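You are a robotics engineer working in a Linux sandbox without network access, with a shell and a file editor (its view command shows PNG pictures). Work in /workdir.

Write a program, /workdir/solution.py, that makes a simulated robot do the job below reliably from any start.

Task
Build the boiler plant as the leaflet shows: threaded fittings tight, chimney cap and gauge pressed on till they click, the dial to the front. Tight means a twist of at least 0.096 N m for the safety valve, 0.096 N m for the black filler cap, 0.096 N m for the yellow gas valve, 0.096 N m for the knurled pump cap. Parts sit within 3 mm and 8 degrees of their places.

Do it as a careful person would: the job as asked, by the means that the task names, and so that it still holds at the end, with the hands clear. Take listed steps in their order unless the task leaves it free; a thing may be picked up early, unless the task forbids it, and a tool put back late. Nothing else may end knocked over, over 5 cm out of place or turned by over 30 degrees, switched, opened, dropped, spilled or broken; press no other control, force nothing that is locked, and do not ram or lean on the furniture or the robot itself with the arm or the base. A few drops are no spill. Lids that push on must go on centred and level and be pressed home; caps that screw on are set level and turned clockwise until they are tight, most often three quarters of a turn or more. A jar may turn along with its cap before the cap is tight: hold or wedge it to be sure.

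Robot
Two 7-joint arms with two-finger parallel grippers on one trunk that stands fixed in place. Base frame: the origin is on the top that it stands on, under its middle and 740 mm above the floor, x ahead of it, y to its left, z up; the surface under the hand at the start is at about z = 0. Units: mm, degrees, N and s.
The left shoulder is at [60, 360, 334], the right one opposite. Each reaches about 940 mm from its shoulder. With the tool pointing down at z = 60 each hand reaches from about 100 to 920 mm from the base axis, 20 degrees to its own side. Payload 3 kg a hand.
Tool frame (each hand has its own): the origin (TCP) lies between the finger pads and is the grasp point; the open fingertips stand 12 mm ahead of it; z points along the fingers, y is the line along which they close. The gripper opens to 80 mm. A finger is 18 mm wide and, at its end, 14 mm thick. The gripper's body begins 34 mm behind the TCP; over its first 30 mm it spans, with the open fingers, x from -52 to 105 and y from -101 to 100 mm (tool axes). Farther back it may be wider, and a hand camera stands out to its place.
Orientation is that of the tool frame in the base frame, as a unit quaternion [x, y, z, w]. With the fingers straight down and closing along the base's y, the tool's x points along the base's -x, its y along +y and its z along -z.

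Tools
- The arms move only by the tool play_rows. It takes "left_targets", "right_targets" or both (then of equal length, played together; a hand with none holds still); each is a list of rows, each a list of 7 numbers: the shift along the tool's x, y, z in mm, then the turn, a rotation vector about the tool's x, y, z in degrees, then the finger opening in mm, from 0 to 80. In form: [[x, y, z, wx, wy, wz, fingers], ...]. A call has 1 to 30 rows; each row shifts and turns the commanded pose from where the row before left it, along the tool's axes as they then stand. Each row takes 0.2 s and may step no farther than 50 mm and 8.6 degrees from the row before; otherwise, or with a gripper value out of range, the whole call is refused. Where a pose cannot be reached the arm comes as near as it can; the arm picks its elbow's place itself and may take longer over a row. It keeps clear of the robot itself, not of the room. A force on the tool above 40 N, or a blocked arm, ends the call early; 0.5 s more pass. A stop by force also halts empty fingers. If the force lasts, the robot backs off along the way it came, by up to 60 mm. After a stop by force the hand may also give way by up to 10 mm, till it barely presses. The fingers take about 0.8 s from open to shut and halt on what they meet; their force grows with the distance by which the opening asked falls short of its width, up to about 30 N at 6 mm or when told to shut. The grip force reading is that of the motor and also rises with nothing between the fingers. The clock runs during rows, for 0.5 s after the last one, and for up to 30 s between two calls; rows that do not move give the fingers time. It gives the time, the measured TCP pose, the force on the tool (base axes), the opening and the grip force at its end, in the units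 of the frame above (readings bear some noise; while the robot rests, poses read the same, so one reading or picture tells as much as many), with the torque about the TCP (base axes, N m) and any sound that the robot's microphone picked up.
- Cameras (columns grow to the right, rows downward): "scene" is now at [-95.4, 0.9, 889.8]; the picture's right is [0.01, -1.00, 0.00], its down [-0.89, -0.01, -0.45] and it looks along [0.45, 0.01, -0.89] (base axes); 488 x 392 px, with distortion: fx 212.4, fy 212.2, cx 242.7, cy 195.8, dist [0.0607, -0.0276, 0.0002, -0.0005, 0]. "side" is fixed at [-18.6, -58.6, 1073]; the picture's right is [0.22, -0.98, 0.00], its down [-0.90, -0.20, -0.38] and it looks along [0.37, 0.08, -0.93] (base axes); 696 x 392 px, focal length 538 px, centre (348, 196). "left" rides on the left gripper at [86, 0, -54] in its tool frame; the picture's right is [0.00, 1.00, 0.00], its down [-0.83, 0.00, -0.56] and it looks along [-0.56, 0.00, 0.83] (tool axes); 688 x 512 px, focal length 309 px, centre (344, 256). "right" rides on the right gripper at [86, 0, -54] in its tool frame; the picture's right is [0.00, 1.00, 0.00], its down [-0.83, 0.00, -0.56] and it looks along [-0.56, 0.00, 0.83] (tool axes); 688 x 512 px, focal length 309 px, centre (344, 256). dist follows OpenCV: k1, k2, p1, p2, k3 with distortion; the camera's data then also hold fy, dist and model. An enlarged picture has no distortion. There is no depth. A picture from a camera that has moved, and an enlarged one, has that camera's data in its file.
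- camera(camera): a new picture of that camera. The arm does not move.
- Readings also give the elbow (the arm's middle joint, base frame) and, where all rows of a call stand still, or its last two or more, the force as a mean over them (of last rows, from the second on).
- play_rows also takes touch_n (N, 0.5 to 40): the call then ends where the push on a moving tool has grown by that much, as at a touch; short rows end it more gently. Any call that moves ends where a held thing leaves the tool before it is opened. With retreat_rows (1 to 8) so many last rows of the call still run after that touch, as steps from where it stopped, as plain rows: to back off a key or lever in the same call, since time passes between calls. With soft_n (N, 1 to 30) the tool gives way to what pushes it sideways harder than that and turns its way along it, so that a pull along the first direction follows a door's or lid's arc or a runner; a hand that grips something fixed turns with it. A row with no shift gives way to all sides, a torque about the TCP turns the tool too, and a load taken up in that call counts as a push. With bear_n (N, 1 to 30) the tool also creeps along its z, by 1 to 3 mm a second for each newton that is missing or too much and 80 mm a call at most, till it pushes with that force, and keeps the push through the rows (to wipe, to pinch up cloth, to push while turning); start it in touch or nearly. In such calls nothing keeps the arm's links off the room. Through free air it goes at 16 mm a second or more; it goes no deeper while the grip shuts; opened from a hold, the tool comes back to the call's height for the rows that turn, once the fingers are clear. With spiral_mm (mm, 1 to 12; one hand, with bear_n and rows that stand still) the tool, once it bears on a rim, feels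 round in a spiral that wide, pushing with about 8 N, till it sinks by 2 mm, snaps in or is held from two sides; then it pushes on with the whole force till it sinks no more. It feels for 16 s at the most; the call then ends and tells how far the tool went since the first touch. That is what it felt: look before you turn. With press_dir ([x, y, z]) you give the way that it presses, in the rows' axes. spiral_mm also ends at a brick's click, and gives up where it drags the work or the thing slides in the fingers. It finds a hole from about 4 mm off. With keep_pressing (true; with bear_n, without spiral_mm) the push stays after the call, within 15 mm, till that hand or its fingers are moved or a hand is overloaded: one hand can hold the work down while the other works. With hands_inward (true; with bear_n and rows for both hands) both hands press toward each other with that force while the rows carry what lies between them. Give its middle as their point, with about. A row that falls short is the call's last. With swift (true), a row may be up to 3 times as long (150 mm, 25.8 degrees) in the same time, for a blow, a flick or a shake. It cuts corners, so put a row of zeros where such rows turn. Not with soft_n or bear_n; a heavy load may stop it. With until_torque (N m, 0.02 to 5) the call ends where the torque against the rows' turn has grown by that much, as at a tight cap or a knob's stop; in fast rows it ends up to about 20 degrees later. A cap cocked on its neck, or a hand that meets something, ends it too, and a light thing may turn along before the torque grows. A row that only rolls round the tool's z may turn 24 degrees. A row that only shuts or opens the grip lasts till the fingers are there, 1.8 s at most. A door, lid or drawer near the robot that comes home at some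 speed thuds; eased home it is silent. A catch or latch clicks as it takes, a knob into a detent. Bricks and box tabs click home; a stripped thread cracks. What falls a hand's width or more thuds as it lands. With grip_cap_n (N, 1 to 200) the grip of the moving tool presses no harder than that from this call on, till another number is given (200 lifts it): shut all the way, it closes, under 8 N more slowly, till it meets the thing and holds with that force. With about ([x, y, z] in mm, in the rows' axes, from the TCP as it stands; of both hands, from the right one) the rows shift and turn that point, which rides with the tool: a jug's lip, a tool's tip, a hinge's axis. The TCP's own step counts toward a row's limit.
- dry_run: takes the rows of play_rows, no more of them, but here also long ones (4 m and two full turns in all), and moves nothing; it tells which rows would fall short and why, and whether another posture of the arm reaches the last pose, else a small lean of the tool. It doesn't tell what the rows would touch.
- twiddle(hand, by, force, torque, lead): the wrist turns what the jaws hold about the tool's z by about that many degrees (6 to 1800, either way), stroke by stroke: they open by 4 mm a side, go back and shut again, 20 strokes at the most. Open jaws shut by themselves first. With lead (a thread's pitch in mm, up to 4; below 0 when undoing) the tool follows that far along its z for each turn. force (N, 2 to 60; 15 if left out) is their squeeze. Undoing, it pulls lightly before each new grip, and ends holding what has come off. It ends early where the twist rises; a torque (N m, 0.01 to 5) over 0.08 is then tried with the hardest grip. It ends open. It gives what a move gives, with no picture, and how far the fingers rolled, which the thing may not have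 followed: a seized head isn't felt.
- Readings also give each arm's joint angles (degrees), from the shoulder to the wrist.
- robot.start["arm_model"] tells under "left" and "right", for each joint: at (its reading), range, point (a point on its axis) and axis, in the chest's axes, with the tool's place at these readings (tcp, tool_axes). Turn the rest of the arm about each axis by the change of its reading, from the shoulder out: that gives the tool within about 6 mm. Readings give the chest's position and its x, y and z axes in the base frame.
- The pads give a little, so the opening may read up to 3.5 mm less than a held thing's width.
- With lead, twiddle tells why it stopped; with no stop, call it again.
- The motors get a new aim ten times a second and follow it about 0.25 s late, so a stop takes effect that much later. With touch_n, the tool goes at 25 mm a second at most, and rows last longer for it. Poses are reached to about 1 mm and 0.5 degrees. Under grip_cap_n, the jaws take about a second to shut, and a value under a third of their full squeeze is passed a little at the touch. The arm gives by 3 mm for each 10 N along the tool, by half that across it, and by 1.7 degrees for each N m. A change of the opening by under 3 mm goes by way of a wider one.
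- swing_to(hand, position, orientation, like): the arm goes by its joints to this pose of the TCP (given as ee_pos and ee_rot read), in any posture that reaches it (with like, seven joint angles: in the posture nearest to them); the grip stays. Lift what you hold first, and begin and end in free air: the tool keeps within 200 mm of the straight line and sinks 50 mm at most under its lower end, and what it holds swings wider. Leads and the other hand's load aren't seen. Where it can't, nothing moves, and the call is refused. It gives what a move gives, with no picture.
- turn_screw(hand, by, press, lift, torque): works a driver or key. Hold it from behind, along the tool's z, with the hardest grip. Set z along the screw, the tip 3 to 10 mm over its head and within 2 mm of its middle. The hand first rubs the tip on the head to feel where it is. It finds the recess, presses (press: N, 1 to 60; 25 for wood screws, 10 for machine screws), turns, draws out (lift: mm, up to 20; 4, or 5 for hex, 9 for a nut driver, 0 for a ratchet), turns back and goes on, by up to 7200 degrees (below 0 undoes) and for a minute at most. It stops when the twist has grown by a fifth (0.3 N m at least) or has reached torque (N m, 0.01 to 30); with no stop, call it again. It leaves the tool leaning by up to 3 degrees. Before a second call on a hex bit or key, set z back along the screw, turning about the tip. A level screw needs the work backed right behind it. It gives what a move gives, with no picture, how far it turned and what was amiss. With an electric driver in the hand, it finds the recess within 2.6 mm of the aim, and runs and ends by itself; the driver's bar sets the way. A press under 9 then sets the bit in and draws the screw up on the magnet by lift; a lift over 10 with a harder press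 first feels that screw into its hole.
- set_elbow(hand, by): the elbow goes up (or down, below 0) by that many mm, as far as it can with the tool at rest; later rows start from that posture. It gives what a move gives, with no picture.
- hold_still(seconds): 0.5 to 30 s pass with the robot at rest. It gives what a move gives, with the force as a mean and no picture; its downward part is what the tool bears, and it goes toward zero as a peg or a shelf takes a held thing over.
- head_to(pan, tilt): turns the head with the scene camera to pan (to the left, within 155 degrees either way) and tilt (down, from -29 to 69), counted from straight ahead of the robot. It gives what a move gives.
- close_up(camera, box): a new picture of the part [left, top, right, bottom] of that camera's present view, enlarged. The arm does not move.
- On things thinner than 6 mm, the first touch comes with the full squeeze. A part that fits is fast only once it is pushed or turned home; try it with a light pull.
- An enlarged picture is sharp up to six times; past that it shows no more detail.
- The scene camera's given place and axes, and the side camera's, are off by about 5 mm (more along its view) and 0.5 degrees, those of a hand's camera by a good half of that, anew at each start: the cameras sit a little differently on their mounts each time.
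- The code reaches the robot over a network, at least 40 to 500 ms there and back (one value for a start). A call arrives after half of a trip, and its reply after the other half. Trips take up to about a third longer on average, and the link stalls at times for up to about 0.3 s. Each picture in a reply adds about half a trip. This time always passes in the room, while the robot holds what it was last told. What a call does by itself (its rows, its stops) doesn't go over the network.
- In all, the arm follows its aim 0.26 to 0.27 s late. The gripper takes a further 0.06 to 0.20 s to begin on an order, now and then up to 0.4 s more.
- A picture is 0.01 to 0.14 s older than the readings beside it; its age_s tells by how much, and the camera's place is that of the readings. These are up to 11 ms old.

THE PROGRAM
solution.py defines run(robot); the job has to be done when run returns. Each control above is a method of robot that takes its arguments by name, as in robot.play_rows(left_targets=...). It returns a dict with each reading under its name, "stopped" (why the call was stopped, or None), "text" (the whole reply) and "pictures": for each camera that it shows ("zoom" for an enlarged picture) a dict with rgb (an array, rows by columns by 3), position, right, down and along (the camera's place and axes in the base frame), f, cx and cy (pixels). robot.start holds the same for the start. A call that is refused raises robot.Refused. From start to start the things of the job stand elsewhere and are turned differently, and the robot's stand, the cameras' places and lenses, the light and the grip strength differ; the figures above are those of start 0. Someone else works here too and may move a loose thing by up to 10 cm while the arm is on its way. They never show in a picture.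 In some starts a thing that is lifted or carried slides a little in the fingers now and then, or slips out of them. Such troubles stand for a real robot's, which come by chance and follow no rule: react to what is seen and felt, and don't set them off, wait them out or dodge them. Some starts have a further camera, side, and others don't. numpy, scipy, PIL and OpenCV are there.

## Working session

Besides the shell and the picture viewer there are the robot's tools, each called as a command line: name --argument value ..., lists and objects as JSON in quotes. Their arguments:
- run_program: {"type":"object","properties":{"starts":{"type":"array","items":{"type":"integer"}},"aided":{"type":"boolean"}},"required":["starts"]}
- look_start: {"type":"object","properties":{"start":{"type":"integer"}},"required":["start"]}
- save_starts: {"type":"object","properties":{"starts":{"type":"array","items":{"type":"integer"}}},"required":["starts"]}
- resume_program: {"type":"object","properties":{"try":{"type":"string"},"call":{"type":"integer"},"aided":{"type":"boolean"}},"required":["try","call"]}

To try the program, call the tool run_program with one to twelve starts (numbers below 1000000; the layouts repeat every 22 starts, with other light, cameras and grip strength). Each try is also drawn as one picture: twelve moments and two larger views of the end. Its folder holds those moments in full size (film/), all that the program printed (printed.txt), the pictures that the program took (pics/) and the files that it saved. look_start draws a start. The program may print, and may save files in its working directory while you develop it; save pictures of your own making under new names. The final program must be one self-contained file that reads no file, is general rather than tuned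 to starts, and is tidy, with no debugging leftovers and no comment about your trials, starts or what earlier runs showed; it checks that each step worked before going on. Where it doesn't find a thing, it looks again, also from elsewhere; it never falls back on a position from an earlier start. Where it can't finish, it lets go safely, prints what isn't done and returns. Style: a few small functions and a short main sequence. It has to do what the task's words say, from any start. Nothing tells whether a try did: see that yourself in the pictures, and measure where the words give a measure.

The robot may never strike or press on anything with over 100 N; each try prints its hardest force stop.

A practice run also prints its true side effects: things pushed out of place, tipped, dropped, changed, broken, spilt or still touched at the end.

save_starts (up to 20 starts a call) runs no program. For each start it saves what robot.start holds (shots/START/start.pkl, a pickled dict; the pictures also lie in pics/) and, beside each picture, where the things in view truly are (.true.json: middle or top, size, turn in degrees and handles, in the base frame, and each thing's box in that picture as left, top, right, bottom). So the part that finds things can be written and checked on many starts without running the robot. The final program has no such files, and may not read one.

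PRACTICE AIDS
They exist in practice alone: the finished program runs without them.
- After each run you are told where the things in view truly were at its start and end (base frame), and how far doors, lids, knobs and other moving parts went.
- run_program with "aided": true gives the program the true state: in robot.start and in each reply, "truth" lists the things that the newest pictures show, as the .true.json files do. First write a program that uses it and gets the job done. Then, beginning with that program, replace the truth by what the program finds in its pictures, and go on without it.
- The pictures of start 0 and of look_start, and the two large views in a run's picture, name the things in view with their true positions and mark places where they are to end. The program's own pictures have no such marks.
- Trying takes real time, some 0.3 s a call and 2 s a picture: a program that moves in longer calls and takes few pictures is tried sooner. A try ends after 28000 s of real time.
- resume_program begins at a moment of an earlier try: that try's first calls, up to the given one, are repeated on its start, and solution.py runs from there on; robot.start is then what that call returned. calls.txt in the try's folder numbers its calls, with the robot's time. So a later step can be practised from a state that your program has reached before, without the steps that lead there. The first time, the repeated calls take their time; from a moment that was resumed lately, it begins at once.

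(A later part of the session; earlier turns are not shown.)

```bash
cd /workdir; ls; wc -l src/*
```

```text
__pycache__
bak
build.sh
data
dev
limits
margin
omit
pics
runs
shots
skip
solution.py
src
start0
tmp
    86 src/00_head.py
   155 src/10_shapes.py
   180 src/20_kit.py
    90 src/25_room.py
   228 src/40_arm.py
   109 src/45_view.py
   114 src/50_edges.py
   296 src/55_colours.py
   278 src/60_grasp.py
   236 src/70_skills.py
   152 src/90_main.py
  1924 total
```

```bash
cd /workdir; cat src/00_head* src/10_shapes* src/20_kit* src/25_room*
```

```text
"""Builds the boiler plant of the leaflet with two arms and their hand cameras."""
import itertools
from collections import Counter, namedtuple
from contextlib import contextmanager, suppress
from functools import cached_property, lru_cache

import cv2
import numpy as np
from scipy.linalg import block_diag
from scipy.spatial.transform import Rotation

cv2.setNumThreads(1)


# ---------------------------------------------------------------- poses (4 x 4 matrices, mm, degrees)

UP = np.array([0.0, 0.0, 1.0])


def unit(v):
    return v / (np.linalg.norm(v, axis=-1, keepdims=True) + 1e-12)


def frame(at=(0, 0, 0), rot=np.eye(3)):
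    """The pose, or stack of poses, with this origin and rotation."""
    at, rot = np.asarray(at, float), np.asarray(rot, float)
    T = np.zeros(np.broadcast_shapes(at.shape[:-1], rot.shape[:-2]) + (4, 4))
    T[..., :3, :3], T[..., :3, 3], T[..., 3, 3] = rot, at, 1
    return T


def shift(x=0.0, y=0.0, z=0.0):
    return frame((x, y, z))


def spin(vector):
    """The pose, or stack of poses, turned by a rotation vector."""
    return frame(rot=Rotation.from_rotvec(np.array(vector, float), degrees=True).as_matrix())


def turn(axis, angle):
    return spin(np.multiply.outer(np.asarray(angle, float), np.eye(3)["xyz".index(axis)]))


def inv(T):
    back = np.swapaxes(T[..., :3, :3], -1, -2)
    return frame(-(back @ T[..., :3, 3:])[..., 0], back)


def carry(T, points):
    """Points given in the frame (or stack of frames) T, in the frame that T is given in."""
    return np.asarray(points) @ np.swapaxes(T[..., :3, :3], -1, -2) + T[..., None, :3, 3]


def rotvec(T):
    return Rotation.from_matrix(T[..., :3, :3]).as_rotvec(degrees=True)


def angle(u, v):
    return np.degrees(np.arccos(np.clip((unit(u) * unit(v)).sum(-1), -1, 1)))


def nudge(T, step, about):
    """T shifted by step[:3] and turned by the rotation vector step[3:] about a point."""
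    step = np.asarray(step, float)
    return frame(about + step[..., :3]) @ spin(step[..., 3:]) @ frame(-np.asarray(about)) @ T


def blend(A, B, share):
    """The poses these shares of the way from A to B."""
    share = np.asarray(share, float)[..., None]
    turned = A[..., :3, :3] @ spin(share * rotvec(inv(A) @ B))[..., :3, :3]
    return frame(A[..., :3, 3] + share * (B - A)[..., :3, 3], turned)


def apart(A, B):
    """The distance and the angle between two poses."""
    return np.linalg.norm((A - B)[..., :3, 3], axis=-1), np.linalg.norm(rotvec(inv(A) @ B), axis=-1)


def repeated(counts):
    """Each index as often as its count says, and the number of each repeat."""
    index = np.repeat(np.arange(len(counts)), counts)
    return index, np.arange(len(index)) - (np.cumsum(counts) - counts)[index]


# ---------------------------------------------------------------- shapes

MATERIALS = "green enamel wood brass copper lagging black steel red blue yellow white paper".split()
GREEN, ENAMEL, WOOD, BRASS, COPPER, LAGGING, BLACK, STEEL, RED, BLUE, YELLOW, WHITE, PAPER = range(len(MATERIALS))
HERE, QUARTER = np.eye(4), turn("z", 90)


def lathe(material, profile, pose=HERE, sides=24):
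    """A turned body; the profile lists radius, height, radius, height ... from the bottom up, outside first."""
    r, z = np.reshape(profile, (-1, 2, 1)).astype(float).transpose(1, 0, 2)
    a = (np.arange(sides) + 0.5) * 2 * np.pi / sides
    r = r * (1 / np.cos(np.pi / sides) if sides <= 6 else 1 + 3.3 / sides ** 2)
    return material, carry(pose, np.stack([r * np.cos(a), r * np.sin(a), z + 0 * a], -1))


def rod(material, radius, low, high, pose=HERE, sides=24, bevel=0.0):
    return lathe(material, [0, low, radius - bevel, low, radius, low + bevel, radius, high - bevel,
                            radius - bevel, high, 0, high] if bevel else
                 [0, low, radius, low, radius, high, 0, high], pose, sides)


def socket(material, radius, low, high, hole, pose=HERE):
    return lathe(material, [0, low, radius, low, radius, high, hole + 1.2, high, hole, high - 1.2,
                            hole, high - 9, 0, high - 9], pose)


def fence(material, half_x, half_y, profile, pose=HERE):
    """A profile of outward offsets and heights, swept round a rectangle."""
    out, z = np.reshape(profile, (-1, 2, 1)).astype(float).transpose(1, 0, 2)
    sx, sy = np.array([[1, -1, -1, 1], [1, 1, -1, -1]])
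    return material, carry(pose, np.stack([sx * (half_x + out), sy * (half_y + out), z + 0 * sx], -1))


def block(material, half_x, half_y, low, high, pose=HERE):
    inward = -min(half_x, half_y)
    return fence(material, half_x, half_y, [inward, low, 0, low, 0, high, inward, high], pose)


def sweep(material, radius, poses):
    """A round tube through poses whose z runs along it."""
    return material, np.concatenate([lathe(material, [radius, 0], T, 12)[1] for T in poses])


def hidden(points, eye, quads):
    """Which points lie behind one of the quads, seen from eye."""
    q, p = (quads - eye).astype("f4"), (points - eye).astype("f4")
    normal = unit(np.cross(q[:, 2] - q[:, 0], q[:, 3] - q[:, 1]))
    level = (normal * q[:, 0]).sum(1)
    q, normal, level = q[level < 0], normal[level < 0], level[level < 0]
    covered = (p - 0.8 * unit(p)) @ normal.T < level - 0.05
    for k in range(4):
        covered &= p @ np.cross(q[:, k], q[:, k - 1] - q[:, k]).T >= 0
    return covered.any(1)


def spread(count):
    """Directions spread evenly over the sphere."""
    z = 1 - (2 * np.arange(count) + 1) / count
    a = np.arange(count) * np.pi * (3 - 5 ** 0.5)
    return np.column_stack([np.sqrt(1 - z * z) * np.cos(a), np.sqrt(1 - z * z) * np.sin(a), z])


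SIGHTS = spread(80)


class Shape:
    """A rigid body made of quad grids: its faces, points along its edges and points on its skin."""

    def __init__(self, *pieces):
        quads, materials, edges = [], [], []
        for material, v in pieces:
            w = np.roll(v, -1, 1)
            q = np.stack([v[:-1], w[:-1], w[1:], v[1:]], 2)
            n = unit(np.cross(q[:, :, 2] - q[:, :, 0], q[:, :, 3] - q[:, :, 1]))
            quads.append(q.reshape(-1, 4, 3))
            materials.append(np.full(len(quads[-1]), material))
            for edge in ([v[1:-1], w[1:-1], n[:-1], n[1:]], [v[:-1], v[1:], np.roll(n, 1, 1), n]):
                edges.append(np.stack(edge, 2).reshape(-1, 4, 3))
        self.quads, self.materials, self.edges = map(np.concatenate, (quads, materials, edges))
        self.corners = np.unique(self.quads.reshape(-1, 3).round(2), axis=0)
        self.middle = (self.corners.min(0) + self.corners.max(0)) / 2
        self.radius = np.linalg.norm(self.corners - self.middle, axis=1).max()

    def on_quads(self, index, u, v):
        a, b, c, d = self.quads[index].transpose(1, 0, 2)
        u, v = u[:, None], v[:, None]
        return (a + (b - a) * u) * (1 - v) + (d + (c - d) * u) * v

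    def skin(self, spacing):
        """Points all over the faces, at most this far apart."""
        sides = np.linalg.norm(self.quads - np.roll(self.quads, -1, 1), axis=2)
        nu, nv = np.ceil(np.maximum(sides[:, :2], sides[:, 2:]).T / spacing + 1e-6).astype(int)
        index, k = repeated((nu + 1) * (nv + 1))
        points = self.on_quads(index, k % (nu + 1)[index] / nu[index], k // (nu + 1)[index] / nv[index])
        cell = np.round(points / (0.6 * spacing)) @ [1e8, 1e4, 1]
        return points[np.unique(cell, return_index=True)[1]].astype("f4")

    def underside(self, spacing):
        """The part of the skin that lies open toward the shape's z, the way that a hand comes down."""
        points = self.skin(spacing)
        eyes = 900 * np.array([(2, 0, 1), (-2, 0, 1), (0, 2, 1), (0, -2, 1)])
        return points[~np.all([hidden(points, eye, self.quads) for eye in eyes], axis=0)]

    @cached_property
    def cloud(self):
        return self.skin(1.0 if self.radius < 100 else 1.9)

    @cached_property
    def dabs(self):
        """Coloured points on the skin, their materials, and the area that each shows toward each of SIGHTS."""
        normal = np.cross(self.quads[:, 2] - self.quads[:, 0], self.quads[:, 3] - self.quads[:, 1]) / 2
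        area = np.cumsum(np.linalg.norm(normal, axis=1) * (self.materials != GREEN))
        k = np.arange(260 if self.radius < 150 else 900) + 0.5
        index = np.searchsorted(area, k / len(k) * area[-1])
        points = self.on_quads(index, k * 0.7549 % 1, k * 0.5698 % 1)
        shown = np.maximum(SIGHTS @ unit(normal[index]).T, 0) * area[-1] / len(k)
        for row, sight in zip(shown, SIGHTS):
            row[row > 0] *= ~hidden(points[row > 0], self.middle + 2000 * sight, self.quads)
        keep = shown.any(0)
        return points[keep].astype("f4"), self.materials[index[keep]], shown[:, keep].astype("f4")

    @cached_property
    def area(self):
        return self.dabs[2].sum(1).mean()

    @cached_property
    def shares(self):
        """How much each material stands out, beside the one that stands out most; rare colours count more."""
        shares = np.bincount(self.dabs[1], self.dabs[2][SIGHTS[:, 2] > 0].sum(0), len(MATERIALS))
        shares[[STEEL, BLUE, YELLOW, WHITE]] *= [0.25, 3, 3, 3]
        return shares / shares.max()

    @cached_property
    def heart(self):
        """The middle of the material that stands out most."""
        return self.dabs[0][self.dabs[1] == self.shares.argmax()].mean(0)

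    @cached_property
    def edge_points(self):
        """Points along the edges, the edges' directions, and the normals of the faces on either side."""
        a, b, n1, n2 = self.edges.transpose(1, 0, 2)
        length = np.linalg.norm(b - a, axis=1)
        count = np.ceil(length / (1 + self.radius / 30)).astype(int) * (length > 0.1) * (angle(n1, n2) > 1)
        index, k = repeated(count)
        return a[index] + (b - a)[index] * ((k + 0.5) / count[index])[:, None], (b - a)[index], n1[index], n2[index]

    def outline(self, eye):
        """Points on the creases and contours that face eye, the directions across them, and which are contours."""
        points, along, n1, n2 = self.edge_points
        ray = unit(points - eye)
        front1, front2 = (n1 * ray).sum(1) < 0, (n2 * ray).sum(1) < 0
        crease, contour = angle(n1, n2) > 33, front1 != front2
        across = unit(np.cross(np.where(crease[:, None], along, np.cross(ray, n1 + n2)), ray))
        keep = contour | crease & front1
        return points[keep], across[keep], contour[keep]


# ---------------------------------------------------------------- the kit

class Thing:
    """Something on the table. Its pose is None until it has been found."""

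    def __init__(self, name, *pieces, turns=1):
        self.name, self.shape, self.pose = name, Shape(*pieces), None
        self.twins = turn("z", np.arange(turns) * 360 / turns)

    @property
    def middle(self):
        return carry(self.pose, [self.shape.middle])[0]


class Part(Thing):
    """A part of the plant.

    grips: the pairs of faces that the pads can hold. holder: where its holder on the board has it.
    seat: the one or two things that it stands on, each with the point there that it comes to.
    depth: how far it goes in or over, and thread: how much of that by turning. finish: "screw" or "click".
    """

    def __init__(self, name, *pieces, grips, seat, depth, thread=0, finish=None, holder=None, turns=24):
        super().__init__(name, *pieces, turns=turns)
        self.grips, self.seat, self.depth, self.thread, self.finish = grips, seat, depth, thread, finish
        self.holder, self.hosts, self.round = holder, [host for host, _ in seat], turns > 2
        self.built = self.fast = False

    @property
    def place(self):
        points = np.array([carry(host.pose, [point])[0] for host, point in self.seat])
        x, y, _ = points[1] - points[0] if len(points) > 1 else PLATE.pose[:3, 0]
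        return frame(points.mean(0)) @ turn("z", np.degrees(np.arctan2(y, x)))


def faces(width, low, high, half_breadth=0, turned=HERE, x=0):
    """Pairs of faces to grip: the frame midway (y runs across them), the width, half the height and breadth."""
    return [(shift(x, 0, (low + high) / 2) @ T, width, (high - low) / 2, half_breadth) for T in turned.reshape(-1, 4, 4)]


def stud(material, radius, high):
    return lathe(material, [0, 0, radius - 1, 0, radius, 1, radius, high, 0, high], sides=16)


def nut(across, low, high, pose=HERE):
    return rod(BRASS, across / 2, low, high, pose, 6, 0.8)


def saddle(name, x):
    return Part(name, block(BLACK, 9.85, 29.75, 0, 34), lathe(STEEL, [3, 34, 3, 44.3, 1.5, 46, 0, 46], sides=16),
                grips=faces(19.7, 1, 33, 16, QUARTER) + faces(59.5, 1, 33, 9), seat=[(PLATE, (x, 45, 8))], depth=6, turns=2)


def pipe(name, colour, half, seat, holder):
    pieces = [rod(colour, 5.95, 9.7 - half, half - 9.7, shift(z=36) @ turn("y", 90))]
    for side in (HERE, turn("z", 180)):
        leg = side @ shift(half)
        bend = [leg @ shift(-8.9, 0, 27.1) @ turn("y", -a) @ shift(8.9) for a in (0, 22.5, 45, 67.5, 90)]
        pieces += [lathe(BRASS, [0, 0, 1.75, 0, 2.85, 1, 2.85, 8], leg, 16), nut(11.4, 7.65, 16, leg),
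                   sweep(COPPER, 2.46, [leg @ shift(z=15)] + bend + [bend[-1] @ shift(z=2)])]
    grips = faces(11.9, 36, 36, half - 10, turn("x", np.add.outer([0, 90], range(-26, 27, 13)).ravel())) + faces(11.4, 8, 15.5, 3, QUARTER, half)
    return Part(name, *pieces, grips=grips + faces(2 * half + 4.9, 17, 28, 0, QUARTER), seat=seat, depth=8,
                holder=holder @ QUARTER, turns=2)


def boiler_pieces():
    along = shift(z=28.4) @ turn("y", 90)
    pieces = [rod(LAGGING, 28.45, -81.7, 81.7, along, 36), socket(COPPER, 6.3, 0.8, 13.6, 3.5, shift(-19, -39.1)),
              rod(COPPER, 3.5, 15, 35, shift(-19, 0, 7.7) @ turn("x", 90), 12)]
    pieces += [lathe(BRASS, [28.4, x - 2.5, 28.75, x - 2.5, 28.75, x + 2.5, 28.4, x + 2.5], along, 36)
               for x in (-79.1, -46, 28, 79.1)]
    for end in (HERE, turn("z", 180)):
        pieces += [lathe(COPPER, [28, 81.7, 28, 88, 26, 90, 0, 90], end @ along, 36),
                   block(BRASS, 8, 19.85, 0, 4, end @ shift(88.2)), block(BRASS, 4.2, 14, 4, 11.4, end @ shift(88.2)),
                   lathe(BRASS, [3.35, 0, 9.5, 0, 9.5, 4.2, 3.35, 4.2, 3.35, 0], end @ shift(102))]
    for x, r in ((-68, 9), (9, 10)):
        pieces += [lathe(BRASS, [14, 52, 14, 58.9, r, 58.9], shift(x)),
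                   lathe(COPPER, [r, 58.9, r, 70.1, r - 2.3, 72.4, 0, 72.4], shift(x))]
    return pieces + [socket(COPPER, 7.8, 55, 65.7, hole, shift(x)) for x, hole in ((-28, 4.3), (45, 4.3), (76, 3.85))]


RIM = [3.67, 8, 3.67, 13.7, 1.4, 13.7, 0, 12.3, 0, 8]
POCKETS = [(-102, 45, 10.45, 30.45), (102, 45, 10.45, 30.45), (0, 45, 66.45, 17.45), (-90, -54.1, 25.45, 25.45),
           (25, -58, 52.45, 12.45)]
RINGS = [(-125, 85, 4.2), (-125, 25, 4.2), (-55, 85, 3.8), (-55, 25, 4.2), (-55, -35, 3.9), (31, -92, 5.2),
         (35, 91.5, 3.2), (35, 38.5, 3.2), (115, 87, 3.2), (115, 23, 3.2), (115, -33, 3.2), (115, -77, 3.2)]
PAGE = shift(0, -75, 5.5) @ turn("x", 60) @ shift(y=150)

PLATE = Thing("bedplate", block(ENAMEL, 139.4, 89.3, 0, 7.6), block(BRASS, 35, 6, 7.9, 8.1, shift(65, -14)),
              *[fence(STEEL, a, b, RIM, shift(x, y)) for x, y, a, b in POCKETS],
              lathe(STEEL, np.add(RIM, [22.4, 0] * 5), shift(113.2, -58), 48))
BOARD = Thing("plain board", block(WOOD, 164.6, 119.55, 0, 10))
RACK = Thing("board with holders", block(WOOD, 164.6, 119.55, 0, 10),
             *[lathe(WOOD, [r + 5.7, 10, r + 5.7, 18.2, r, 18.2, r, 10], shift(x, y), 16) for x, y, r in RINGS])
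LEAFLET = Thing("leaflet", fence(PAPER, 211, 150, [0, -1, 0, 0, -150, 0], PAGE), block(GREEN, 211, 150, -4, -1, PAGE),
                block(GREEN, 211, 78, 0, 4))

LEFT_SADDLE, RIGHT_SADDLE = saddle("left saddle", -102), saddle("right saddle", 102)
BURNER = Part("burner", fence(BRASS, 65.5, 16.8, [-16.8, 0, 0, 0, 0, 19.7, -4, 19.7]),
              block(WHITE, 61.1, 13.2, 19.7, 19.9), socket(BRASS, 6.3, 7, 47.6, 3.5, shift(-56, -46.1)),
              rod(BRASS, 3.9, 16, 41, shift(-56, 0, 11.8) @ turn("x", 90), 12),
              grips=faces(33.6, 1, 19, 25), seat=[(PLATE, (0, 45, 8))], depth=6, turns=1)
BOILER = Part("boiler", *boiler_pieces(), grips=faces(56.9, 28.4, 28.4, 20),
              seat=[(LEFT_SADDLE, (0, 0, 34)), (RIGHT_SADDLE, (0, 0, 34))], depth=12, turns=1)
FILLER = Part("filler cap", stud(STEEL, 3.9, 6.9),
              lathe(BLACK, [0, 6.9, 8.6, 6.9, 9.65, 7.9, 9.65, 18.8, 8.35, 20.2, 0, 20.2]),
              grips=faces(19.3, 8, 18.8), seat=[(BOILER, (45, 0, 58.8))], depth=7, thread=3, finish="screw",
              holder=shift(-125, 25, 11.3))
SAFETY = Part("safety valve", stud(BRASS, 4, 6.7), nut(16, 6.7, 17.2), rod(STEEL, 1.25, 37, 43, sides=12),
              lathe(BRASS, [6, 17.2, 6, 33.2, 6.9, 33.2, 6.9, 37.1, 0, 37.1]),
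              grips=faces(13.8, 27, 37) + faces(15.6, 7.5, 16.5), seat=[(BOILER, (-28, 0, 59))], depth=7, thread=3, finish="screw",
              holder=shift(-125, 85, 11.5))
DIAL = shift(z=41.2) @ turn("x", 90)
GAUGE = Part("gauge", stud(BRASS, 3.5, 8), nut(14.4, 8, 16.3), lathe(BRASS, [4, 16.3, 4, 25.5], sides=16),
             lathe(BRASS, [0, -7, 15, -7, 16.4, -5.6, 16.4, 4, 16.9, 4, 16.9, 6.4, 15, 6.4], DIAL, 32),
             lathe(WHITE, [15, 6.4, 0, 6.4], DIAL, 32),
             grips=faces(13.4, 31, 52, 10) + faces(33.4, 41.2, 41.2, 6, turn("y", range(-50, 51, 25)) @ QUARTER), seat=[(BOILER, (76, 0, 57.3))],
             depth=8, finish="click", holder=shift(-55, 85, 10.2), turns=1)
CHIMNEY = Part("chimney", lathe(BLACK, [9.3, 0, 11.9, 0, 11.9, 52.1, 10.5, 52.1, 10.5, 59, 9.5, 60, 8.5, 60, 9.3, 0]),
               grips=faces(23.8, 26, 52), seat=[(BOILER, (-68, 0, 58.9))], depth=13.5)
DOME = Part("dome", lathe(BRASS, [0, 14, 10.4, 14, 10.4, 0, 15, 0] + [
    v for a in np.radians(range(0, 91, 15)) for v in (15 * np.cos(a), 18.3 + 11.8 * np.sin(a))]),
    grips=faces(30, 1, 19), seat=[(BOILER, (9, 0, 58.9))], depth=13.5)
CHIMNEY_CAP = Part("chimney cap", lathe(COPPER, [11, 0, 13.4, 0, 13.4, 9.25, 15.3, 12.2, 15.3, 13.2, 12, 14.15,
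                                                 11, 14.15, 11, 0]),
                   grips=faces(30.6, 9, 14), seat=[(CHIMNEY, (0, 0, 52.1))], depth=8, finish="click")
WATER = Part("water tank", lathe(BLUE, [0, 0, 22, 0, 22, 35, 20, 37.6, 6, 40], sides=36),
             socket(BRASS, 6.3, 39, 47.6, 3.5), grips=faces(44, 12, 35), seat=[(PLATE, (113.2, -58, 8))], depth=6)
PUMP = Part("pump", block(COPPER, 51.8, 11.8, 0, 19), socket(COPPER, 7.2, 19, 28.7, 4, shift(-8)),
            socket(COPPER, 8.4, 19, 41.5, 5.35, shift(21)),
            *[socket(COPPER, 6.3, 19, 47.6, 3.45, shift(x)) for x in (-44, 44)],
            grips=faces(23.6, 1, 18.5, 25) + faces(37.7, 25, 41.5, 0, QUARTER, 31.45),
            seat=[(PLATE, (25, -58, 8))], depth=6, turns=1)
GAS = Part("gas tank", block(RED, 24.8, 24.8, 0, 6), lathe(RED, [23, 6, 23, 43.3, 20, 48.5, 7, 53], sides=36),
           socket(BRASS, 7.85, 51, 60.5, 4.3), socket(BRASS, 6.3, 29.7, 47.6, 3.5, shift(34)),
           rod(BRASS, 3.1, 22, 29, shift(z=33.2) @ turn("y", 90), 12),
           grips=faces(46, 8, 43, 0, turn("z", range(-60, 61, 15))), seat=[(PLATE, (-90, -54.1, 8))],
           depth=6, turns=1)
WING = Part("wing valve", stud(STEEL, 3.55, 7.4), rod(STEEL, 6.1, 7.4, 19, bevel=1.05), grips=faces(12.2, 8.5, 18) + faces(7.1, 1, 7),
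            seat=[(PUMP, (-8, 0, 20.7))], depth=8, holder=shift(-55, -35, 10.8))
PUMP_CAP = Part("pump cap", lathe(BRASS, [0, 22, 7.6, 22, 7.6, 0, 11.4, 0, 11.4, 12.3, 11.7, 12.3, 11.7, 23.5,
                                          10.5, 25.2, 0, 25.2]),
                grips=faces(23.4, 8, 23.5), seat=[(PUMP, (-8, 0, 20.5))], depth=20, thread=3, finish="screw")
GAS_VALVE = Part("gas valve", stud(BRASS, 4, 6.6), nut(13, 6.6, 14.1), lathe(STEEL, [3.4, 14.1, 3.4, 21.1], sides=16),
                 lathe(YELLOW, [0, 21.1, 10.6, 21.1, 11.7, 22.1, 11.7, 29.4, 10.35, 30.7, 0, 30.7]),
                 grips=faces(23.4, 22, 29.4), seat=[(GAS, (0, 0, 53.9))], depth=7, thread=3, finish="screw",
                 holder=shift(-55, 25, 11.6))
RAM = Part("pump ram", stud(STEEL, 5, 30.2), lathe(BLACK, [5, 30.2, 8, 33.2, 8, 43.3, 6.5, 46.3, 0, 46.3]),
           grips=faces(16, 33.2, 43.3), seat=[(PUMP, (21, 0, 19))], depth=22.5, holder=shift(31, -92, 10))
GAS_PIPE = pipe("yellow pipe", YELLOW, 26.5, [(GAS, (34, 0, 40)), (BURNER, (-56, -46.1, 40))], shift(35, 65, 10.6))
FEED_PIPE = pipe("white pipe", WHITE, 32, [(PUMP, (-44, 0, 40)), (BOILER, (-19, -39.1, 6))], shift(115, 55, 10.6))
WATER_PIPE = pipe("blue pipe", BLUE, 22, [(PUMP, (44, 0, 40)), (WATER, (0, 0, 40))], shift(115, -55, 10.6))

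FURNITURE = [BOARD, RACK, LEAFLET, PLATE]
PARTS = [LEFT_SADDLE, RIGHT_SADDLE, BURNER, BOILER, FILLER, SAFETY, CHIMNEY, DOME, GAUGE, CHIMNEY_CAP, PUMP, WATER,
         GAS, WING, PUMP_CAP, GAS_VALVE, RAM, GAS_PIPE, FEED_PIPE, WATER_PIPE]


def standing():
    """The things whose places on the table are known."""
    return [thing for thing in FURNITURE + PARTS if thing.pose is not None]


def loose():
    return [part for part in PARTS if part.pose is not None and not part.built]


@contextmanager
def posed(poses):
    """For a thought's length, parts have these poses; afterwards all are as they were."""
    before = [part.pose for part in PARTS]
    for part, pose in poses.items():
        part.pose = pose
    try:
        yield
    finally:
        for part, pose in zip(PARTS, before):
            part.pose = pose


# ---------------------------------------------------------------- room to move

LENS = shift(86, 0, -54) @ turn("y", -34) @ turn("z", 90)
PALM = Shape(block(WHITE, 18, 96, -44, -34), block(WHITE, 20, 102, -101, -40), block(BLACK, 17, 17, -77, -41, shift(-36)))
WRIST = Shape(block(BLACK, 14, 22, -12.5, 12.5, shift(91, 0, -63) @ turn("y", -33)), rod(WHITE, 46, -160, -101),
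              block(BLACK, 34, 15, -97, -76, shift(54)), block(WHITE, 32, 45, -146, -104, shift(y=-45)))
FINGER = Shape(block(BLACK, 9, 7.35, -6, 12, shift(y=7.35)), block(WHITE, 10, 6.5, -14, -4, shift(y=14.5)),
               block(WHITE, 10.5, 7.25, -34, -14, shift(y=19.25)))
BODY_POINTS = np.concatenate([PALM.underside(6), WRIST.underside(10)])
SWEPT_POINTS = np.concatenate([BODY_POINTS, PALM.underside(14) - 40 * UP, WRIST.underside(16) - 40 * UP])
FINGER_POINTS = FINGER.underside(3.5)
HAND_CORNERS = np.array([(x, side * y, z) for side in (1, -1) for x, y, z in [
    (-9, 3, 12), (9, 3, 12), (-9, 14, 12), (9, 14, 12), (0, 26, -14), (-52, 16, -41), (-52, 16, -76), (96, 21, -46), (108, 21, -62),
    *itertools.product((-18, 18), (15, 55, 95), (-34,)), (-20, 101, -45), (20, 101, -45), (0, 101, -100), (-32, 32, -150)]])
POSTS = np.array([(62, 360, 80), (62, -360, 80), (10, 290, 70), (10, -290, 70), (0, 0, 62)])
POST_GAP = 22
POST_BALLS = np.array([(x, y, z, r) for x, y, r in POSTS for z in range(15, 100 if x == 10 else 400, 50)])
BENCH = np.array([[70, -680], [725, 760]])
MARGINS = np.array([0, 1, 2, 3, 5, 8, 13, 20])
CORNER, EXTENT = np.array([-250, -900]), np.array([1150, 1800])


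def finger_poses(opening):
    return turn("z", [0, 180]) @ shift(y=opening / 2)


def finger_points(opening):
    return carry(finger_poses(opening), FINGER_POINTS).reshape(-1, 3)


def hand_points(opening):
    return np.concatenate([BODY_POINTS, finger_points(opening)])


def post_room(points, posts=POSTS):
    """How far the nearest of these points stays from the robot's own posts, which are widest a little over the table."""
    wider = np.interp(points[..., 2], [25, 28, 50, 80], [-12, 2, 2, 0])
    return np.min([(np.hypot(points[..., 0] - x, points[..., 1] - y) - wider).min(-1) - r for x, y, r in posts], axis=0)


def wall_room(balls):
    """How far the nearest of these balls stays from the wall behind the table."""
    return BENCH[1, 0] + 12 - (balls[..., 0] + balls[..., 3]).max(-1)


@lru_cache(60)
def height_patch(shape, pose):
    """A body from above: its first cell, and for each margin its height (in quarter mm) within that margin."""
    points = carry(np.reshape(pose, (4, 4)), shape.cloud)
    cells = np.clip(np.round(points[:, :2] - CORNER).astype(int), 25, EXTENT - 26)
    first = cells.min(0) - 22
    layers = [np.zeros(cells.max(0) - first + 23, np.int16)]
    np.maximum.at(layers[0], tuple((cells - first).T), (4 * points[:, 2]).astype(np.int16))
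    layers[0] = cv2.morphologyEx(layers[0], cv2.MORPH_CLOSE, np.ones((3, 3), np.uint8))
    for r in np.diff(MARGINS):
        layers.append(cv2.dilate(layers[-1], cv2.getStructuringElement(cv2.MORPH_ELLIPSE, (2 * r + 1, 2 * r + 1))))
    return first, np.stack(layers, -1)


class Relief:
    """The table from above, with the things found on it and a least height for what is not known yet."""

    def __init__(self, without=(), more=(), floor=0):
        self.heights = np.full((*EXTENT, len(MARGINS)), 4 * floor, np.int16)
        for thing, pose in [(t, t.pose) for t in standing() if t not in without] + list(more):
            (x, y), patch = height_patch(thing.shape, tuple(pose.ravel().round(3)))
            part = self.heights[x:x + len(patch), y:y + patch.shape[1]]
            np.maximum(part, patch, out=part)
        self.heights = self.heights.reshape(-1, len(MARGINS))

    def cells(self, points):
        x, y = (np.clip(points[..., k] + (0.5 - CORNER[k]), 0, EXTENT[k] - 1).astype(np.int32) for k in (0, 1))
        return x * EXTENT[1] + y

    def depth(self, points, margin=-1):
        """How far each point lies under the tops within a margin of it."""
        return self.heights[self.cells(points), margin] / 4 - points[..., 2]

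    def room(self, poses, points):
        """For each pose, how near (up to the widest margin) the nearest of the points that it carries comes."""
        room, points = np.full(len(poses), float(MARGINS[-1])), points.astype("f4")
        for first in range(0, len(poses), 100):
            moved = carry(poses[first:first + 100].astype("f4"), points)
            which, k = np.nonzero(self.depth(moved) > -MARGINS[-1])
            near = moved[which, k]
            above = near[:, 2:] - self.heights[self.cells(near)] / np.float32(4)
            np.minimum.at(room, first + which, np.minimum(above, MARGINS).max(1))
        return room
```

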